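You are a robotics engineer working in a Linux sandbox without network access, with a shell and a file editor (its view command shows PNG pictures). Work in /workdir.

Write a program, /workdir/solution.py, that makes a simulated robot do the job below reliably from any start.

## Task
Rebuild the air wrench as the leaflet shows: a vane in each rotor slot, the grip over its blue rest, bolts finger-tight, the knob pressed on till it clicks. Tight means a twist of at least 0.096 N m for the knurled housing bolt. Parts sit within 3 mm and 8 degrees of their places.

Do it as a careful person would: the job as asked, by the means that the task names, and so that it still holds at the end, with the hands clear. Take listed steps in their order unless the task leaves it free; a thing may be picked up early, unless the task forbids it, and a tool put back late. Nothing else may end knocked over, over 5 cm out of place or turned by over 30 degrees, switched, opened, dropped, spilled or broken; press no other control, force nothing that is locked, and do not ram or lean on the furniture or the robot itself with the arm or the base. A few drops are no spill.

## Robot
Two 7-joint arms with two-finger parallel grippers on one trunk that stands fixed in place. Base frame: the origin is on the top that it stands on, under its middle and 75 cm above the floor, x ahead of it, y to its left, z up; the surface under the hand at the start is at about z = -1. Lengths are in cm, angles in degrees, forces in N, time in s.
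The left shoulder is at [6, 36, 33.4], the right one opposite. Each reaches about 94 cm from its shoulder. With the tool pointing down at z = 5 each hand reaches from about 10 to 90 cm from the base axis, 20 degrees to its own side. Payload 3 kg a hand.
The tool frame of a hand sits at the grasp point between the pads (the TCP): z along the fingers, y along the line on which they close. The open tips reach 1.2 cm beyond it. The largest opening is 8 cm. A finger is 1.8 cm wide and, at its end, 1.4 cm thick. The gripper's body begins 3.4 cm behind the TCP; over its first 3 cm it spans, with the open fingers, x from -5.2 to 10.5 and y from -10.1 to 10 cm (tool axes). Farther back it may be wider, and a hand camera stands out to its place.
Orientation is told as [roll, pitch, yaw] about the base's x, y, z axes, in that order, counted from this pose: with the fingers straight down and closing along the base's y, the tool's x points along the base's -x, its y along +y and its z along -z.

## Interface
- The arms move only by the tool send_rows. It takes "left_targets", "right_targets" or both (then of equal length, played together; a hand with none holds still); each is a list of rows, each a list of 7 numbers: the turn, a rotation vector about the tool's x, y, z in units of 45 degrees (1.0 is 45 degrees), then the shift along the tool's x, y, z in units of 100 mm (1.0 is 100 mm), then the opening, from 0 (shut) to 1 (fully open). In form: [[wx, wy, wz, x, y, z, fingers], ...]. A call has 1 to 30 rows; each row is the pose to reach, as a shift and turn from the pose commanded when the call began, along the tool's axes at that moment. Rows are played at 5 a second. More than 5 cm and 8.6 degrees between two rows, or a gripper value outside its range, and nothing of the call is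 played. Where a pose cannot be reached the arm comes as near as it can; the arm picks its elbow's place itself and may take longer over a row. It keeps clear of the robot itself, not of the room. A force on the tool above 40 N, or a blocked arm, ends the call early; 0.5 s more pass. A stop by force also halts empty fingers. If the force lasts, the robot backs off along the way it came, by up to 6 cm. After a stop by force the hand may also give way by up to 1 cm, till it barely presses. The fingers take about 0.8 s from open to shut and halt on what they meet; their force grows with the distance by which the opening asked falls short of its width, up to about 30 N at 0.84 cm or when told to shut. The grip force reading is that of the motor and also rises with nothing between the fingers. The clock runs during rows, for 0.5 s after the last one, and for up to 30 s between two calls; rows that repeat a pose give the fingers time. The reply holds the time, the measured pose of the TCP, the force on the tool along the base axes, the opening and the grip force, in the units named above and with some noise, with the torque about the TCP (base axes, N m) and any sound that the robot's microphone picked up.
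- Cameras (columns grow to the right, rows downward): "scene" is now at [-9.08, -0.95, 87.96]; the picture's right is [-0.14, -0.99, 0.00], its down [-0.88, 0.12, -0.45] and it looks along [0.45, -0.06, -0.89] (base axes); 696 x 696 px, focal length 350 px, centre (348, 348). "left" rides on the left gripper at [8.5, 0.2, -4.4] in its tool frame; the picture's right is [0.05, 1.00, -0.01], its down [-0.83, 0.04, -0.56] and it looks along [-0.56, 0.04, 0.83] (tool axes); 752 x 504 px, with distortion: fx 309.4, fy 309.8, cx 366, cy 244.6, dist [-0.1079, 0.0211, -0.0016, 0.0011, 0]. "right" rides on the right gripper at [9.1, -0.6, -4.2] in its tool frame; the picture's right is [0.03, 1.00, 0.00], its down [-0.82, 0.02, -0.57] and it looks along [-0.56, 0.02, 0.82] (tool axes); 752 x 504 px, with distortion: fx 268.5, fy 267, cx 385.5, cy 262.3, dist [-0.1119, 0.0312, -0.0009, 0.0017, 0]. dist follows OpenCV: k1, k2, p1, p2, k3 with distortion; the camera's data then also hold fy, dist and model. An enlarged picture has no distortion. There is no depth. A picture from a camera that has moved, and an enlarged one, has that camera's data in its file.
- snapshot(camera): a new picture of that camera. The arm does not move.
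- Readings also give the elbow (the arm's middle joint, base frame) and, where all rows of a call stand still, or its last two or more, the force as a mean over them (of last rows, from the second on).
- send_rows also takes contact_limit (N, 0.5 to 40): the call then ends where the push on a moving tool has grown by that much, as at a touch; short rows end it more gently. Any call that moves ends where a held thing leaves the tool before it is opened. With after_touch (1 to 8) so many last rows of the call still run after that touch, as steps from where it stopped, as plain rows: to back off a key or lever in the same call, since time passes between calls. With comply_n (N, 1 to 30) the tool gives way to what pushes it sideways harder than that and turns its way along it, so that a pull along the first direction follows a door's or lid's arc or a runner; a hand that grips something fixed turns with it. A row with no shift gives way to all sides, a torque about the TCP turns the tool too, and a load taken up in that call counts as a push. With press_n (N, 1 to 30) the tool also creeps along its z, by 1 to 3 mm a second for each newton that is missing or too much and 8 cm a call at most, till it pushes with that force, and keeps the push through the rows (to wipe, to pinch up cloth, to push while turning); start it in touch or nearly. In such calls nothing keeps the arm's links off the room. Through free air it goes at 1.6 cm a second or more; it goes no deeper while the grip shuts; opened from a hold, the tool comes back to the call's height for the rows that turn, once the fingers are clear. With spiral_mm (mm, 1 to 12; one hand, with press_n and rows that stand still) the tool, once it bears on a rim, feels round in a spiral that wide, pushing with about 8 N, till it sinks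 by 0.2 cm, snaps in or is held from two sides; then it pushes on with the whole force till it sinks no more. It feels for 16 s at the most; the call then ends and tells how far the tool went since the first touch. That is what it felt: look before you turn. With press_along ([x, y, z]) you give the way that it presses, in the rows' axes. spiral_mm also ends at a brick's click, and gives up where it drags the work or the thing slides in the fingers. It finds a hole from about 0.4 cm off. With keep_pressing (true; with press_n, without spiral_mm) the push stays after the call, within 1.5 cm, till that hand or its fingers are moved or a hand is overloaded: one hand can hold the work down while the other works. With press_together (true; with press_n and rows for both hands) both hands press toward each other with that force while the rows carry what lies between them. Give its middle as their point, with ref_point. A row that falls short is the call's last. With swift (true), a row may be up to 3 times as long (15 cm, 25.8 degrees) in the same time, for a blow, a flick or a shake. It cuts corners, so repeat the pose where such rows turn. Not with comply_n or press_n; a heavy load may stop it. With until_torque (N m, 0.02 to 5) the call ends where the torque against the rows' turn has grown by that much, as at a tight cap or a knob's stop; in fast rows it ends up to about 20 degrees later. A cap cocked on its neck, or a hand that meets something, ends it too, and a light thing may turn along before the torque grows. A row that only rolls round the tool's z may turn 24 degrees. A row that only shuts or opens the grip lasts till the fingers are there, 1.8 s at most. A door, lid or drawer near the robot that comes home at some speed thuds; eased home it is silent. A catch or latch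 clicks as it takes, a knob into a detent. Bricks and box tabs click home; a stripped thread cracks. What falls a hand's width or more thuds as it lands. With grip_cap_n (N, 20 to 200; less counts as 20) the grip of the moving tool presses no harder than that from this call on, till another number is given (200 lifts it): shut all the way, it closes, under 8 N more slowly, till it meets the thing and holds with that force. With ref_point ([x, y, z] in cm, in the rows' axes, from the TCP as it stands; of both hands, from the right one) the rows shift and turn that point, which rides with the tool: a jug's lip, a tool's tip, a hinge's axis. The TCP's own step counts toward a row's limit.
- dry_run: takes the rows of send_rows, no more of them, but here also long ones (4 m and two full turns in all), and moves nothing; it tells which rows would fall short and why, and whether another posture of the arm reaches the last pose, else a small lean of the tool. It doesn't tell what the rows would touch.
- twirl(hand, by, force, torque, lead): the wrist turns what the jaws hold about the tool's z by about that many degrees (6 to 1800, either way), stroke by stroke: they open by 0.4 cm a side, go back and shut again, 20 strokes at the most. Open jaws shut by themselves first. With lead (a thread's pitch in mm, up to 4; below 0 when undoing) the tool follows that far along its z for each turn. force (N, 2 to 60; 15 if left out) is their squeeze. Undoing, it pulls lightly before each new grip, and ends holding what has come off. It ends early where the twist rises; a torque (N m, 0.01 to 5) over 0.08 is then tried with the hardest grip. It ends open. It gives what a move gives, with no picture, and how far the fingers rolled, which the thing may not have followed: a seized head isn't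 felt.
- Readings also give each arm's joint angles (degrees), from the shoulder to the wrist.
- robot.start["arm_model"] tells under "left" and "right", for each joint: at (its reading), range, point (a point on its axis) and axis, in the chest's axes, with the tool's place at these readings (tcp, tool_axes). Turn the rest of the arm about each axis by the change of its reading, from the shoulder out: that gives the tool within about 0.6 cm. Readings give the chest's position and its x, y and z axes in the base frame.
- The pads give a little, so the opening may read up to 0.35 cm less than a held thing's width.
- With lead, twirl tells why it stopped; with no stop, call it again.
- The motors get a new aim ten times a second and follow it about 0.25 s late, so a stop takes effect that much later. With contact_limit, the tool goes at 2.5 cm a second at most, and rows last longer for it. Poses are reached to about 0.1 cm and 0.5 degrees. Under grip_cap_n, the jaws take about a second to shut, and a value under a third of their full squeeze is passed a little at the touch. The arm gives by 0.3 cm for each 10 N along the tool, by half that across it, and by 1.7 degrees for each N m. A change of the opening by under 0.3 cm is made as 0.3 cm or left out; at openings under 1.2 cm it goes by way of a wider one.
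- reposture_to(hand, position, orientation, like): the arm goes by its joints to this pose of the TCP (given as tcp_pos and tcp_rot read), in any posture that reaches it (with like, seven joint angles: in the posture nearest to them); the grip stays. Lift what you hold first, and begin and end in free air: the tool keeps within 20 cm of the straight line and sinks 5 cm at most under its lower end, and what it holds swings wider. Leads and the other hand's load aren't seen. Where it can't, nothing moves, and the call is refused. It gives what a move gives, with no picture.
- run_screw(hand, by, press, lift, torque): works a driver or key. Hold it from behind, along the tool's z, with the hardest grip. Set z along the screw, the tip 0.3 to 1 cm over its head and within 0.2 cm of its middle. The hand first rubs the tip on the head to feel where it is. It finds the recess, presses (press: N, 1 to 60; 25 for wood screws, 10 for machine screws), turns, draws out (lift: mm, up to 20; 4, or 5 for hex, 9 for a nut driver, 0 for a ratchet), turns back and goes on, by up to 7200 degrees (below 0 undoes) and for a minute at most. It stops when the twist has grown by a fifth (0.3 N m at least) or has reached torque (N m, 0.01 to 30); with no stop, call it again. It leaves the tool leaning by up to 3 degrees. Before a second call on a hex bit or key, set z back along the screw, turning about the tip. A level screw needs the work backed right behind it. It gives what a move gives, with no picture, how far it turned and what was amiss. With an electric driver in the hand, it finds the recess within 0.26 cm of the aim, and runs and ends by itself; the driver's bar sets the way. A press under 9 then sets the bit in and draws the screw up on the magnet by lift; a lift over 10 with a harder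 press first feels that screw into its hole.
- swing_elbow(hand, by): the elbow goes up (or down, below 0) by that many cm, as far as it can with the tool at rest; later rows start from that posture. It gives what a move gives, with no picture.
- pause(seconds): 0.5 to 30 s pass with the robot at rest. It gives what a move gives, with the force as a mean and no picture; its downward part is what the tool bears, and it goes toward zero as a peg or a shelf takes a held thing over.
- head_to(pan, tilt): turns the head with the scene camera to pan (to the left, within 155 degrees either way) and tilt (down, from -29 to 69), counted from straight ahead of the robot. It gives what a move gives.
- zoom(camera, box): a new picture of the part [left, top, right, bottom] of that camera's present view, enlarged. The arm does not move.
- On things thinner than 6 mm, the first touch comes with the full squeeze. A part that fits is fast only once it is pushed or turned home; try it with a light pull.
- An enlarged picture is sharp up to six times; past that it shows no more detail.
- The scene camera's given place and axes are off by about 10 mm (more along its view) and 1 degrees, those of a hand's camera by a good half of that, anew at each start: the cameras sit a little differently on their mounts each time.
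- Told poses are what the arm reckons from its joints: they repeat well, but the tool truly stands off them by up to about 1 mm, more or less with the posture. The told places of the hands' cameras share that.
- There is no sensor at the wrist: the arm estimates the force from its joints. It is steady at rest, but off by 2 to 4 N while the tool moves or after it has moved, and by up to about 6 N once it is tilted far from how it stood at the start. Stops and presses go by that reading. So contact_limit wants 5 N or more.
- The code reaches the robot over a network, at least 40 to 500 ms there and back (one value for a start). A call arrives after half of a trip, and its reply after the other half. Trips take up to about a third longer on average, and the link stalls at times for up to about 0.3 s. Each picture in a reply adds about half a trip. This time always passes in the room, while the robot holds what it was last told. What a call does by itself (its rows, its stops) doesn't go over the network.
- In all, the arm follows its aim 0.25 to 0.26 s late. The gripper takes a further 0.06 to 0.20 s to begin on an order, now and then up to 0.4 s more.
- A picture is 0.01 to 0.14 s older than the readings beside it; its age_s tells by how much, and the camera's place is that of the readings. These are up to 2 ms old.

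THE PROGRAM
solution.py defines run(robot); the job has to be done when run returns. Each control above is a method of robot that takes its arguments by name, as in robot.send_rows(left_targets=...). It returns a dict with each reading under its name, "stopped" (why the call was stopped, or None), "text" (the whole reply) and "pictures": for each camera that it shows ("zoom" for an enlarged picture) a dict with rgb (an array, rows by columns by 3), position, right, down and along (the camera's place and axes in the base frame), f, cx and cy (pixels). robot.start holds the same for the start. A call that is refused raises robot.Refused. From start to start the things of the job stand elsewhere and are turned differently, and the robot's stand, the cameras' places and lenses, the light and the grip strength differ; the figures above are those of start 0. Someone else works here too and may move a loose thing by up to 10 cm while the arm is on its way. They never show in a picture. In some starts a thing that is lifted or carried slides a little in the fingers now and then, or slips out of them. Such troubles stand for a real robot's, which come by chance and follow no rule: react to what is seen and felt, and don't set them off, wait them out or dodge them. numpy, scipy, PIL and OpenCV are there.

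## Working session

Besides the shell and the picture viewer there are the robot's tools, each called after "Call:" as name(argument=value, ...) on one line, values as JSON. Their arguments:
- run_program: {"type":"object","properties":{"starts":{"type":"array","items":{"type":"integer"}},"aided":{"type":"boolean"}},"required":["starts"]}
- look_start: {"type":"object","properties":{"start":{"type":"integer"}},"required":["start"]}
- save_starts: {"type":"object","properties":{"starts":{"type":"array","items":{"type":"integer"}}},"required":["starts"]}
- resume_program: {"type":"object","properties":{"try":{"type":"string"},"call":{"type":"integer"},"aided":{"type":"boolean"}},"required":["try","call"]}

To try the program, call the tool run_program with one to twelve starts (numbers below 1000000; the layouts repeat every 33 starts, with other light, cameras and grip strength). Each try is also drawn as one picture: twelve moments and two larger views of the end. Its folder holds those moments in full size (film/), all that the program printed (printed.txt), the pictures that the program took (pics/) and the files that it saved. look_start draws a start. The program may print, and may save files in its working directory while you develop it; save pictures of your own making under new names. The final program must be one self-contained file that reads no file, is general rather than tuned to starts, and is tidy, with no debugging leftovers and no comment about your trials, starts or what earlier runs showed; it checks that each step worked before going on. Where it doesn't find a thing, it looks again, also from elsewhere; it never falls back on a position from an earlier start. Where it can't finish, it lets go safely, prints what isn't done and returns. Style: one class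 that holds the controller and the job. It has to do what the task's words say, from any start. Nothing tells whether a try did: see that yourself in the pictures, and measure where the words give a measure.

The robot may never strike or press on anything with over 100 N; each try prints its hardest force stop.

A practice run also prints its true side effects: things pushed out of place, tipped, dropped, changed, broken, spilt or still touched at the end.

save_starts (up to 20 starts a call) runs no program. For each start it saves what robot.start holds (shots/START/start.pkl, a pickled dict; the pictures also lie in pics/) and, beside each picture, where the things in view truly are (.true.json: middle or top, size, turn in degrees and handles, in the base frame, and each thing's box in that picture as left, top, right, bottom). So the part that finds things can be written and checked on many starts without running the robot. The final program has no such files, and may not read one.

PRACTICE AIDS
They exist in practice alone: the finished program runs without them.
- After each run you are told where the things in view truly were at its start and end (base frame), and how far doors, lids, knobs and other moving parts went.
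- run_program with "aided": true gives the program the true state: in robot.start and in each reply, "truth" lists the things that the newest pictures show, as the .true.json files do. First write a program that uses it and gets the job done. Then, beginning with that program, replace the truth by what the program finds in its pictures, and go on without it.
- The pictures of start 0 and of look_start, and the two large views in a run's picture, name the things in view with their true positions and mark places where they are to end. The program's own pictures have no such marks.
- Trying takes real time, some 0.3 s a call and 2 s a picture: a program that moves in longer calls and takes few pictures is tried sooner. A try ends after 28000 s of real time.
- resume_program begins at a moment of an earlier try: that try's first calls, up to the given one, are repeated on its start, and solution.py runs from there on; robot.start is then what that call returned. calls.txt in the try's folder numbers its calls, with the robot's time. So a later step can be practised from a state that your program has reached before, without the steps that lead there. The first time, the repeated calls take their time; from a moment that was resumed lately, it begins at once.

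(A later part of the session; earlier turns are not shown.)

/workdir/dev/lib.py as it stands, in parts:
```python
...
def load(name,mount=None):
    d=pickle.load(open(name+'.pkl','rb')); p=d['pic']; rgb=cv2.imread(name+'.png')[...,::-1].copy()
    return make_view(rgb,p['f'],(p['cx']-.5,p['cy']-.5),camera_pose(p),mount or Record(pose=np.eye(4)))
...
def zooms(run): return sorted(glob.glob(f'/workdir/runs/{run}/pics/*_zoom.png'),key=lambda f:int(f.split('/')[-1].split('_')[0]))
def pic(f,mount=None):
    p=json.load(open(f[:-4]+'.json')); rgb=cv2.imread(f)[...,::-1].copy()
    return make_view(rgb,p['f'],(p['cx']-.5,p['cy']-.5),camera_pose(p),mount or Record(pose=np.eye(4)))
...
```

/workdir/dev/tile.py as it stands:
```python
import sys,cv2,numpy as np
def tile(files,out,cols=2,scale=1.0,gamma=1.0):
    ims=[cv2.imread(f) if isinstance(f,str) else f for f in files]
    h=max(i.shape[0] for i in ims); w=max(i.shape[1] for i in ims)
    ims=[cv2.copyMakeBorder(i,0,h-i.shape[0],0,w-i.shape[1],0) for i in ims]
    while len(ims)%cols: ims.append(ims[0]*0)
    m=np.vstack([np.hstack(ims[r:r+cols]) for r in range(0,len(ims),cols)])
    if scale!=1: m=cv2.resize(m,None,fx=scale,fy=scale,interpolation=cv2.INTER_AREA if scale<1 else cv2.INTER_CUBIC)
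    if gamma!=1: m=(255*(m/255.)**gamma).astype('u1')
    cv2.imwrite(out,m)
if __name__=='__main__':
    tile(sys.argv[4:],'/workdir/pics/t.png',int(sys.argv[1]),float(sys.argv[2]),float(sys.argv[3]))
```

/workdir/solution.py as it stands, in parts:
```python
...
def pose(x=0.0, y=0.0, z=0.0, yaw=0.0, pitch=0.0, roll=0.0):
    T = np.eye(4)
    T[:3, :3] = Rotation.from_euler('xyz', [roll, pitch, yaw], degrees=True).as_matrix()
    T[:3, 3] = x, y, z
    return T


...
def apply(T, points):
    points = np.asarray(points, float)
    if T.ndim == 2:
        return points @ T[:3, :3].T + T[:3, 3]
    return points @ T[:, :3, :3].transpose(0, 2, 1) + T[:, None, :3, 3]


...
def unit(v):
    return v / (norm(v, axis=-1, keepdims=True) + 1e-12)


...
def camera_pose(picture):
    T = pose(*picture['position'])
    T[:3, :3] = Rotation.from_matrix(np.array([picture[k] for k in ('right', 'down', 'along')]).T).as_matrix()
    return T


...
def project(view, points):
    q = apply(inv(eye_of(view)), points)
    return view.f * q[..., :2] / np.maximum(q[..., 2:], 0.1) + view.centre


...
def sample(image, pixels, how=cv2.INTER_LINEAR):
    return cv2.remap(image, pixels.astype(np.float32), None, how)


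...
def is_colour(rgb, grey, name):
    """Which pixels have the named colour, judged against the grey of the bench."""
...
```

Call:
run_program(starts=[3310,3312,3316,3317,3325,3327,3328,3329,3330,3332])

```text
start 3310: the program ran to its end; ended at 3446 s after 2234 calls; force stops 0; side effects: none; picture: runs/065_start3310/film.png
truly, at the start (base frame, cm): motor bearing middle [12.1, -12.4, -0.1], turned -53.0 degrees; brass front plate middle [42.7, 35.3, -0.1], turned 54.0 degrees; slotted rotor middle [30.2, -17.4, 3.6], turned 94.0 degrees; dark motor cylinder middle [29.1, 16.0, 1.7], turned -147.0 degrees; silver rear plate middle [32.1, 9.4, 0.3], turned 174.0 degrees; motor bearing middle [12.5, 17.4, -0.1], turned -121.0 degrees; teal wrench housing middle [34.7, -42.0, 2.3], turned -82.0 degrees; black back cover middle [55.6, -38.6, 0.8], turned 124.0 degrees; knurled housing bolt middle [25.8, -38.3, 4.4], turned -89.0 degrees; knurled housing bolt middle [25.8, -42.3, 4.4], turned -89.0 degrees; knurled housing bolt middle [25.9, -46.3, 4.4], turned -89.0 degrees; red power knob middle [24.6, 31.0, 0.3], turned 101.0 degrees; leaflet middle [65.9, -13.5, 11.9], turned -87.0 degrees
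truly, at the end (base frame, cm): teal wrench housing middle [36.3, -8.5, 8.9], turned -89.0 degrees; black back cover middle [36.0, -14.5, 13.5], turned 151.0 degrees; knurled housing bolt middle [36.4, -18.2, 9.7], turned -80.0 degrees; knurled housing bolt middle [39.5, -12.8, 9.7], turned 19.0 degrees; knurled housing bolt middle [33.3, -12.9, 9.7], turned -73.0 degrees; red power knob middle [36.4, -14.7, 14.7], turned 30.0 degrees; leaflet middle [65.9, -13.5, 11.9], turned -87.0 degrees

start 3312: the program ran to its end; ended at 2417 s after 1404 calls; force stops 0; side effects: none; picture: runs/065_start3312/film.png
truly, at the start (base frame, cm): motor bearing middle [43.5, 26.5, -0.2], turned 65.0 degrees; brass front plate middle [15.5, 18.9, -0.2], turned -81.0 degrees; slotted rotor middle [47.6, 8.7, 3.5], turned -80.0 degrees; dark motor cylinder middle [38.2, 21.0, 1.6], turned -154.0 degrees; silver rear plate middle [59.1, -25.3, 0.2], turned 70.0 degrees; motor bearing middle [30.3, 20.4, -0.2], turned 156.0 degrees; teal wrench housing middle [37.2, -18.7, 2.7], turned -73.0 degrees; black back cover middle [34.8, 38.2, 0.7], turned 34.0 degrees; knurled housing bolt middle [23.7, -22.1, 4.3], turned -96.0 degrees; knurled housing bolt middle [23.3, -26.1, 4.3], turned -96.0 degrees; knurled housing bolt middle [22.9, -30.1, 4.3], turned -96.0 degrees; red power knob middle [44.3, 30.7, 0.2], turned -103.0 degrees; leaflet middle [66.3, 8.2, 13.0], turned -97.0 degrees
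truly, at the end (base frame, cm): motor bearing middle [37.0, 0.2, 11.6], turned 30.0 degrees; slotted rotor middle [37.0, 0.2, 7.9], turned -93.0 degrees; dark motor cylinder middle [37.0, 0.2, 8.2], turned -96.0 degrees; silver rear plate middle [37.0, 0.2, 11.2], turned -96.0 degrees; teal wrench housing middle [37.6, 6.4, 8.8], turned -96.0 degrees; black back cover middle [36.9, -0.2, 13.4], turned -96.0 degrees; knurled housing bolt middle [36.6, -3.3, 9.6], turned -28.0 degrees; knurled housing bolt middle [40.2, 1.7, 9.6], turned -123.0 degrees; knurled housing bolt middle [34.1, 2.3, 9.6], turned 11.0 degrees; red power knob middle [37.0, 0.2, 14.5], turned -159.0 degrees

start 3316: the program ran to its end; ended at 2711 s after 1665 calls; force stops 0; side effects: none; picture: runs/065_start3316/film.png
truly, at the start (base frame, cm): motor bearing middle [14.3, 8.1, 0.1], turned -96.0 degrees; brass front plate middle [32.7, 45.5, 0.1], turned -24.0 degrees; slotted rotor middle [46.0, -8.0, 3.8], turned -33.0 degrees; dark motor cylinder middle [28.5, 31.5, 1.9], turned 151.0 degrees; silver rear plate middle [8.6, 14.1, 0.5], turned -167.0 degrees; motor bearing middle [33.1, 21.8, 0.1], turned 87.0 degrees; teal wrench housing middle [34.7, -25.3, 3.0], turned -109.0 degrees; black back cover middle [50.9, -28.1, 1.0], turned -82.0 degrees; knurled housing bolt middle [26.6, -23.2, 4.6], turned -89.0 degrees; knurled housing bolt middle [26.7, -27.2, 4.6], turned -89.0 degrees; knurled housing bolt middle [26.8, -31.2, 4.6], turned -89.0 degrees; red power knob middle [45.9, 1.7, 0.5], turned -36.0 degrees; leaflet middle [62.5, 4.6, 12.2], turned -87.0 degrees
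truly, at the end (base frame, cm): brass front plate middle [36.9, 0.6, 5.9], turned -89.0 degrees; motor bearing middle [36.9, 0.7, 5.1], turned 98.0 degrees; teal wrench housing middle [36.7, 6.8, 9.1], turned -89.0 degrees; black back cover middle [36.9, 0.2, 13.7], turned -89.0 degrees; knurled housing bolt middle [37.0, -2.9, 9.9], turned -50.0 degrees; knurled housing bolt middle [39.9, 2.5, 9.9], turned -106.0 degrees; knurled housing bolt middle [33.8, 2.4, 9.9], turned 16.0 degrees; red power knob middle [36.8, 0.6, 14.8], turned -25.0 degrees

start 3317: the program ran to its end; ended at 4356 s after 2558 calls; force stops 1, the hardest at 40 N; side effects: none; picture: runs/065_start3317/film.png
truly, at the start (base frame, cm): motor bearing middle [43.0, 6.0, -0.5], turned -92.0 degrees; brass front plate middle [29.3, 46.4, -0.5], turned 32.0 degrees; slotted rotor middle [52.9, -21.0, 3.1], turned -33.0 degrees; dark motor cylinder middle [42.4, 32.5, 1.3], turned 98.0 degrees; silver rear plate middle [15.2, 4.8, -0.1], turned -40.0 degrees; motor bearing middle [27.7, 10.6, -0.5], turned 70.0 degrees; teal wrench housing middle [29.9, -39.0, 1.9], turned 83.0 degrees; black back cover middle [49.7, -32.6, 0.4], turned 108.0 degrees; knurled housing bolt middle [23.2, -22.6, 4.0], turned -94.0 degrees; knurled housing bolt middle [23.0, -26.6, 4.0], turned -94.0 degrees; knurled housing bolt middle [22.7, -30.6, 4.0], turned -94.0 degrees; red power knob middle [16.6, 33.9, -0.1], turned -84.0 degrees; leaflet middle [59.1, 9.3, 12.2], turned -85.0 degrees
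truly, at the end (base frame, cm): motor bearing middle [35.7, 0.2, 4.5], turned 18.0 degrees; slotted rotor middle [35.7, 0.2, 7.5], turned -159.0 degrees; dark motor cylinder middle [35.7, 0.2, 7.9], turned -95.0 degrees; teal wrench housing middle [36.1, 6.4, 8.5], turned -94.0 degrees; black back cover middle [35.3, 0.4, 13.1], turned 147.0 degrees; knurled housing bolt middle [35.4, -3.3, 9.3], turned -23.0 degrees; knurled housing bolt middle [38.8, 1.8, 9.3], turned -111.0 degrees; knurled housing bolt middle [32.7, 2.2, 9.3], turned 33.0 degrees; red power knob middle [35.7, 0.2, 14.2], turned -158.0 degrees

start 3325: the program ran to its end; ended at 2658 s after 1593 calls; force stops 1, the hardest at 48 N; side effects: none; picture: runs/065_start3325/film.png
truly, at the start (base frame, cm): motor bearing middle [14.4, 13.3, -0.3], turned 107.0 degrees; brass front plate middle [51.5, 38.1, -0.3], turned -96.0 degrees; slotted rotor middle [9.9, -19.2, 3.4], turned 138.0 degrees; dark motor cylinder middle [16.2, 3.4, 1.5], turned -26.0 degrees; silver rear plate middle [56.2, -29.5, 0.1], turned -118.0 degrees; motor bearing middle [41.6, 34.1, -0.3], turned -1.0 degrees; teal wrench housing middle [40.1, -21.6, 2.6], turned -100.0 degrees; black back cover middle [47.7, 2.0, 0.6], turned 39.0 degrees; knurled housing bolt middle [25.8, -24.0, 4.2], turned -92.0 degrees; knurled housing bolt middle [25.6, -28.0, 4.2], turned -92.0 degrees; knurled housing bolt middle [25.5, -32.0, 4.2], turned -92.0 degrees; red power knob middle [30.6, 20.5, 0.1], turned -126.0 degrees; leaflet middle [64.6, 1.3, 11.9], turned -99.0 degrees
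truly, at the end (base frame, cm): brass front plate middle [37.5, -0.9, 5.5], turned -92.0 degrees; silver rear plate middle [37.5, -0.8, 11.1], turned -92.0 degrees; motor bearing middle [37.5, -0.9, 11.5], turned -76.0 degrees; teal wrench housing middle [37.7, 5.3, 8.7], turned -92.0 degrees; black back cover middle [37.9, -0.7, 13.3], turned 28.0 degrees; knurled housing bolt middle [37.4, -4.4, 9.5], turned -54.0 degrees; knurled housing bolt middle [40.7, 0.8, 9.5], turned -103.0 degrees; knurled housing bolt middle [34.5, 1.0, 9.5], turned -19.0 degrees; red power knob middle [37.5, -0.9, 14.5], turned -157.0 degrees

start 3327: the program ran to its end; ended at 3168 s after 1543 calls; force stops 0; side effects: none; picture: runs/065_start3327/film.png
truly, at the start (base frame, cm): motor bearing middle [45.4, -8.8, -0.2], turned 150.0 degrees; brass front plate middle [24.6, 29.1, -0.2], turned 8.0 degrees; slotted rotor middle [33.0, 3.0, 4.3], turned 151.0 degrees; dark motor cylinder middle [15.6, -6.6, 1.6], turned -133.0 degrees; silver rear plate middle [63.7, -26.8, 0.2], turned -97.0 degrees; motor bearing middle [37.1, 33.0, -0.2], turned -146.0 degrees; teal wrench housing middle [45.1, -40.9, 2.2], turned 100.0 degrees; black back cover middle [26.2, 18.0, 0.7], turned 168.0 degrees; knurled housing bolt middle [30.3, -28.8, 4.3], turned -83.0 degrees; knurled housing bolt middle [30.7, -32.8, 4.3], turned -83.0 degrees; knurled housing bolt middle [31.2, -36.7, 4.3], turned -83.0 degrees; red power knob middle [41.5, 24.7, 0.2], turned -75.0 degrees; leaflet middle [61.4, 9.5, 12.0], turned -72.0 degrees
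truly, at the end (base frame, cm): motor bearing middle [38.4, -4.1, 4.8], turned 167.0 degrees; silver rear plate middle [38.4, -4.1, 11.2], turned -86.0 degrees; motor bearing middle [38.4, -4.1, 11.6], turned 92.0 degrees; teal wrench housing middle [37.8, 2.0, 8.8], turned -84.0 degrees; black back cover middle [38.0, -3.9, 13.4], turned 156.0 degrees; knurled housing bolt middle [38.8, -7.6, 9.6], turned -46.0 degrees; knurled housing bolt middle [41.2, -2.0, 9.6], turned -118.0 degrees; knurled housing bolt middle [35.1, -2.7, 9.6], turned -78.0 degrees; red power knob middle [38.4, -4.1, 14.5], turned -139.0 degrees

start 3328: the program ran to its end; ended at 3125 s after 1919 calls; force stops 0; side effects: none; picture: runs/065_start3328/film.png
truly, at the start (base frame, cm): motor bearing middle [16.6, -14.2, 0.2], turned -100.0 degrees; dowel pin middle [23.7, -27.6, 3.1], turned -95.0 degrees; brass front plate middle [46.4, 19.5, 0.2], turned 36.0 degrees; slotted rotor middle [42.6, -5.3, 3.8], turned 52.0 degrees; dark motor cylinder middle [14.2, -2.9, 2.0], turned 44.0 degrees; rotor vane middle [25.0, -2.8, 2.5], turned -5.0 degrees; rotor vane middle [24.7, -6.3, 2.5], turned -5.0 degrees; rotor vane middle [24.4, -9.8, 2.5], turned -5.0 degrees; silver rear plate middle [49.8, -31.9, 0.6], turned -92.0 degrees; motor bearing middle [40.1, 8.7, 0.2], turned 107.0 degrees; teal wrench housing middle [33.9, -30.5, 3.1], turned -89.0 degrees; black back cover middle [34.8, 25.0, 1.1], turned -161.0 degrees; knurled housing bolt middle [23.5, -31.7, 4.7], turned -95.0 degrees; knurled housing bolt middle [23.2, -35.6, 4.7], turned -95.0 degrees; knurled housing bolt middle [22.8, -39.6, 4.7], turned -95.0 degrees; red power knob middle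 [14.5, 9.5, 0.6], turned 93.0 degrees
truly, at the end (base frame, cm): brass front plate middle [36.4, -9.2, 6.0], turned -95.0 degrees; slotted rotor middle [36.5, -9.2, 8.2], turned 142.0 degrees; silver rear plate middle [36.5, -9.2, 11.6], turned -95.0 degrees; motor bearing middle [36.5, -9.2, 5.2], turned 147.0 degrees; teal wrench housing middle [37.0, -3.0, 9.2], turned -95.0 degrees; black back cover middle [36.1, -8.9, 13.8], turned 145.0 degrees; knurled housing bolt middle [36.2, -12.7, 10.0], turned -87.0 degrees; knurled housing bolt middle [39.7, -7.6, 10.0], turned -105.0 degrees; knurled housing bolt middle [33.6, -7.1, 10.0], turned -1.0 degrees; red power knob middle [36.5, -9.1, 14.9], turned 38.0 degrees

start 3329: the program ran to its end; ended at 2307 s after 1489 calls; force stops 0; side effects: none; picture: runs/065_start3329/film.png
truly, at the start (base frame, cm): motor bearing middle [30.4, 17.9, 0.0], turned -178.0 degrees; brass front plate middle [44.7, 18.0, 0.0], turned 147.0 degrees; slotted rotor middle [24.5, -19.1, 3.7], turned 155.0 degrees; dark motor cylinder middle [47.1, -7.1, 1.8], turned -136.0 degrees; silver rear plate middle [42.2, 41.4, 0.4], turned -30.0 degrees; motor bearing middle [26.2, 30.3, 0.0], turned -93.0 degrees; teal wrench housing middle [44.3, -24.8, 2.9], turned -91.0 degrees; black back cover middle [61.1, -24.3, 0.9], turned -123.0 degrees; knurled housing bolt middle [30.5, -28.9, 4.5], turned -84.0 degrees; knurled housing bolt middle [30.9, -32.9, 4.5], turned -84.0 degrees; knurled housing bolt middle [31.3, -36.9, 4.5], turned -84.0 degrees; red power knob middle [19.6, 3.1, 0.4], turned 180.0 degrees; leaflet middle [63.5, 9.3, 13.4], turned -88.0 degrees
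truly, at the end (base frame, cm): brass front plate middle [38.8, -4.4, 5.8], turned -84.0 degrees; dark motor cylinder middle [38.8, -4.3, 8.4], turned -84.0 degrees; silver rear plate middle [38.8, -4.3, 11.4], turned -84.0 degrees; teal wrench housing middle [38.2, 1.8, 9.0], turned -84.0 degrees; black back cover middle [38.9, -4.7, 13.6], turned -84.0 degrees; knurled housing bolt middle [39.2, -7.9, 9.8], turned -48.0 degrees; knurled housing bolt middle [41.7, -2.3, 9.8], turned -104.0 degrees; knurled housing bolt middle [35.6, -2.9, 9.8], turned -117.0 degrees; red power knob middle [38.9, -4.3, 14.7], turned -145.0 degrees

start 3330: the program ran to its end; ended at 2575 s after 1463 calls; force stops 0; side effects: none; picture: runs/065_start3330/film.png
truly, at the start (base frame, cm): motor bearing middle [31.7, 28.3, -0.2], turned 91.0 degrees; brass front plate middle [45.4, 35.3, -0.2], turned -21.0 degrees; slotted rotor middle [7.7, -18.0, 3.4], turned 125.0 degrees; dark motor cylinder middle [47.9, -1.3, 1.6], turned -48.0 degrees; silver rear plate middle [51.6, -28.5, 0.2], turned 59.0 degrees; motor bearing middle [35.9, 23.4, -0.2], turned 105.0 degrees; teal wrench housing middle [37.2, -33.2, 2.1], turned -115.0 degrees; black back cover middle [31.5, 48.5, 0.7], turned 22.0 degrees; knurled housing bolt middle [26.1, -22.0, 4.3], turned -93.0 degrees; knurled housing bolt middle [25.9, -26.0, 4.3], turned -93.0 degrees; knurled housing bolt middle [25.7, -30.0, 4.3], turned -93.0 degrees; red power knob middle [23.7, 22.5, 0.2], turned -126.0 degrees; leaflet middle [66.2, 6.8, 13.6], turned -97.0 degrees
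truly, at the end (base frame, cm): motor bearing middle [38.4, 0.9, 11.6], turned 78.0 degrees; brass front plate middle [38.3, 0.9, 5.6], turned -93.0 degrees; dark motor cylinder middle [38.4, 0.9, 8.2], turned -94.0 degrees; silver rear plate middle [38.4, 0.9, 11.2], turned -94.0 degrees; motor bearing middle [38.3, 0.9, 4.8], turned 101.0 degrees; teal wrench housing middle [38.8, 7.1, 8.8], turned -94.0 degrees; black back cover middle [38.3, 0.5, 13.4], turned -94.0 degrees; knurled housing bolt middle [38.1, -2.6, 9.6], turned -54.0 degrees; knurled housing bolt middle [41.5, 2.5, 9.6], turned -89.0 degrees; knurled housing bolt middle [35.4, 2.9, 9.6], turned 19.0 degrees; red power knob middle [38.4, 0.9, 14.5], turned 172.0 degrees

start 3332: the program ran to its end; ended at 2768 s after 1750 calls; force stops 0; side effects: none; picture: runs/065_start3332/film.png
truly, at the start (base frame, cm): motor bearing middle [50.0, 13.2, -0.2], turned 176.0 degrees; brass front plate middle [37.4, 25.7, -0.2], turned 48.0 degrees; slotted rotor middle [14.8, -0.4, 3.4], turned 107.0 degrees; dark motor cylinder middle [47.6, 4.7, 1.6], turned -86.0 degrees; silver rear plate middle [22.8, 25.0, 0.2], turned -162.0 degrees; motor bearing middle [34.1, 32.8, -0.2], turned -118.0 degrees; teal wrench housing middle [51.1, -30.7, 2.1], turned 179.0 degrees; black back cover middle [44.6, -13.1, 0.7], turned 53.0 degrees; knurled housing bolt middle [26.3, -23.0, 4.3], turned -91.0 degrees; knurled housing bolt middle [26.3, -27.0, 4.3], turned -91.0 degrees; knurled housing bolt middle [26.3, -31.0, 4.3], turned -91.0 degrees; red power knob middle [41.3, 42.2, 0.2], turned 7.0 degrees; leaflet middle [66.6, -1.6, 13.0], turned -88.0 degrees
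truly, at the end (base frame, cm): motor bearing middle [37.5, 0.4, 4.8], turned 103.0 degrees; dark motor cylinder middle [37.5, 0.4, 8.2], turned -91.0 degrees; teal wrench housing middle [37.5, 6.6, 8.8], turned -90.0 degrees; black back cover middle [37.9, 0.6, 13.4], turned 29.0 degrees; knurled housing bolt middle [37.4, -3.1, 9.6], turned -57.0 degrees; knurled housing bolt middle [40.6, 2.2, 9.6], turned -104.0 degrees; knurled housing bolt middle [34.4, 2.3, 9.6], turned 19.0 degrees; red power knob middle [37.5, 0.4, 14.5], turned -65.0 degrees
```

```bash
cd /workdir/dev; export OMP_NUM_THREADS=1; cmp ../solution.py ../final_065.py && echo identical; wc -c ../runs/065*/printed.txt | tail -1
for d in ../runs/065*; do echo -n "${d: -4}: "; awk '{ if ($4=="zoom") n++; else { if (n>=16) printf "%s ", $1; n=0 } }' $d/calls.txt; echo; done
cat > t70.py <<'E'
from lib import *
N={3310:(36.4,-14.7,8.9,-89),3312:(37.0,0.2,8.8,-96),3316:(36.9,0.65,9.1,-89),3317:(35.7,0.2,8.5,-94),3325:(37.5,-0.9,8.7,-92),3327:(38.4,-4.1,8.8,-84),3328:(36.5,-9.15,9.2,-95),3329:(38.85,-4.35,9.0,-84),3330:(38.35,0.9,8.8,-94),3332:(37.5,0.4,8.8,-91)}
ims=[]
x,y=np.meshgrid(np.linspace(-3.8,3.8,250),np.linspace(3.8,-3.8,250))
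for s,(X,Y,Z,a) in N.items():
    T=pose(X,Y,Z-3.3,a); P=apply(T,np.stack([x,y,0*x+4.85],-1)); best=None
    for f in zooms(f'065_start{s}'):
        p=json.load(open(f[:-4]+'.json')); d=P[125,125]-p['position']
        if norm(d)>19 or unit(d)@p['along']<0.985 or unit(d)[2]>-0.55: continue
        v=pic(f); im=sample(v.rgb,project(v,P)); m=(is_colour(im,v.grey,'orange')&(np.hypot(x,y)<2.9)).astype('u1')
        st=cv2.connectedComponentsWithStats(m)[2][1:,4]
        if ((st>120)&(st<2500)).sum()>=4 and m.mean()<.16: best=(f,im)
    im=(255*(best[1][...,::-1]/255.)**.6).astype('u1').copy() if best else np.zeros((250,250,3),'u1')
    cv2.putText(im,f"{s} {best and best[0].split('/')[-1][:4]}",(4,18),0,.6,(0,255,255),2); ims.append(im)
cv2.imwrite('/workdir/pics/t.png',np.vstack([np.hstack(ims[:5]),np.hstack(ims[5:])]))
E
mkdir -p ../pics; python3 t70.py
```

```text
identical
0 total
3310: 27 165 492 1156 1818 1858 1880 1957 2049 2071 2165 
3312: 26 
3316: 27 125 330 707 
3317: 27 150 347 404 543 583 834 856 1206 1228 1342 1363 1509 1531 2484 
3325: 26 873 1391 
3327: 26 120 891 
3328: 26 124 358 573 626 1505 1527 
3329: 26 
3330: 27 
3332: 26 124 588 734 
```

View /workdir/pics/t.png

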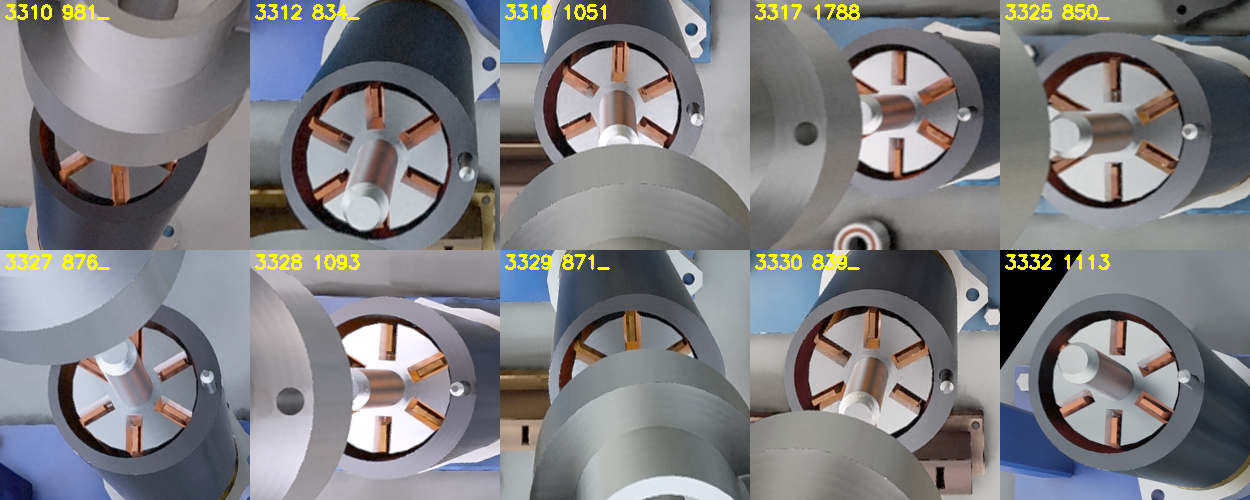

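```bash
cd /workdir/dev; export OMP_NUM_THREADS=1; python3 - <<'E'
s=open('t70.py').read()
s=s.replace("best=None","best=None; top=0").replace("if ((st>120)&(st<2500)).sum()>=4 and m.mean()<.16: best=(f,im)",
"n=sum(m[np.hypot(x-1.5*np.cos(t),y-1.5*np.sin(t))<.45].mean()>.2 for t in np.radians(np.arange(30,360,60)))\n        if n>=max(top,4) and m.mean()<.16: best,top=(f,im),n").replace("unit(d)[2]>-0.55","unit(d)[2]>-0.3").replace("norm(d)>19","norm(d)>30")
exec(s)
E
```

```text
(no output)
```

View /workdir/pics/t.png

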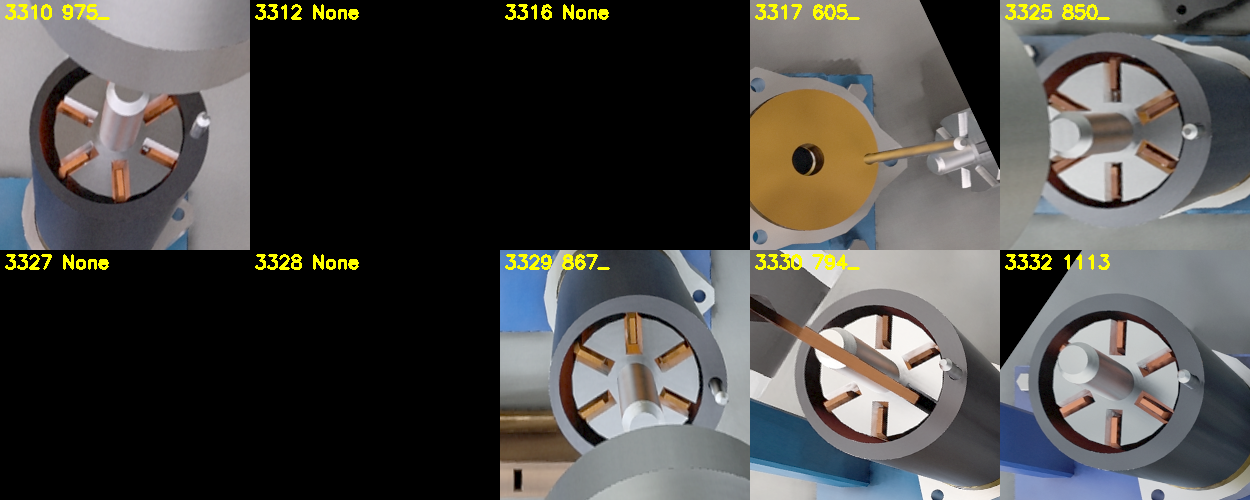

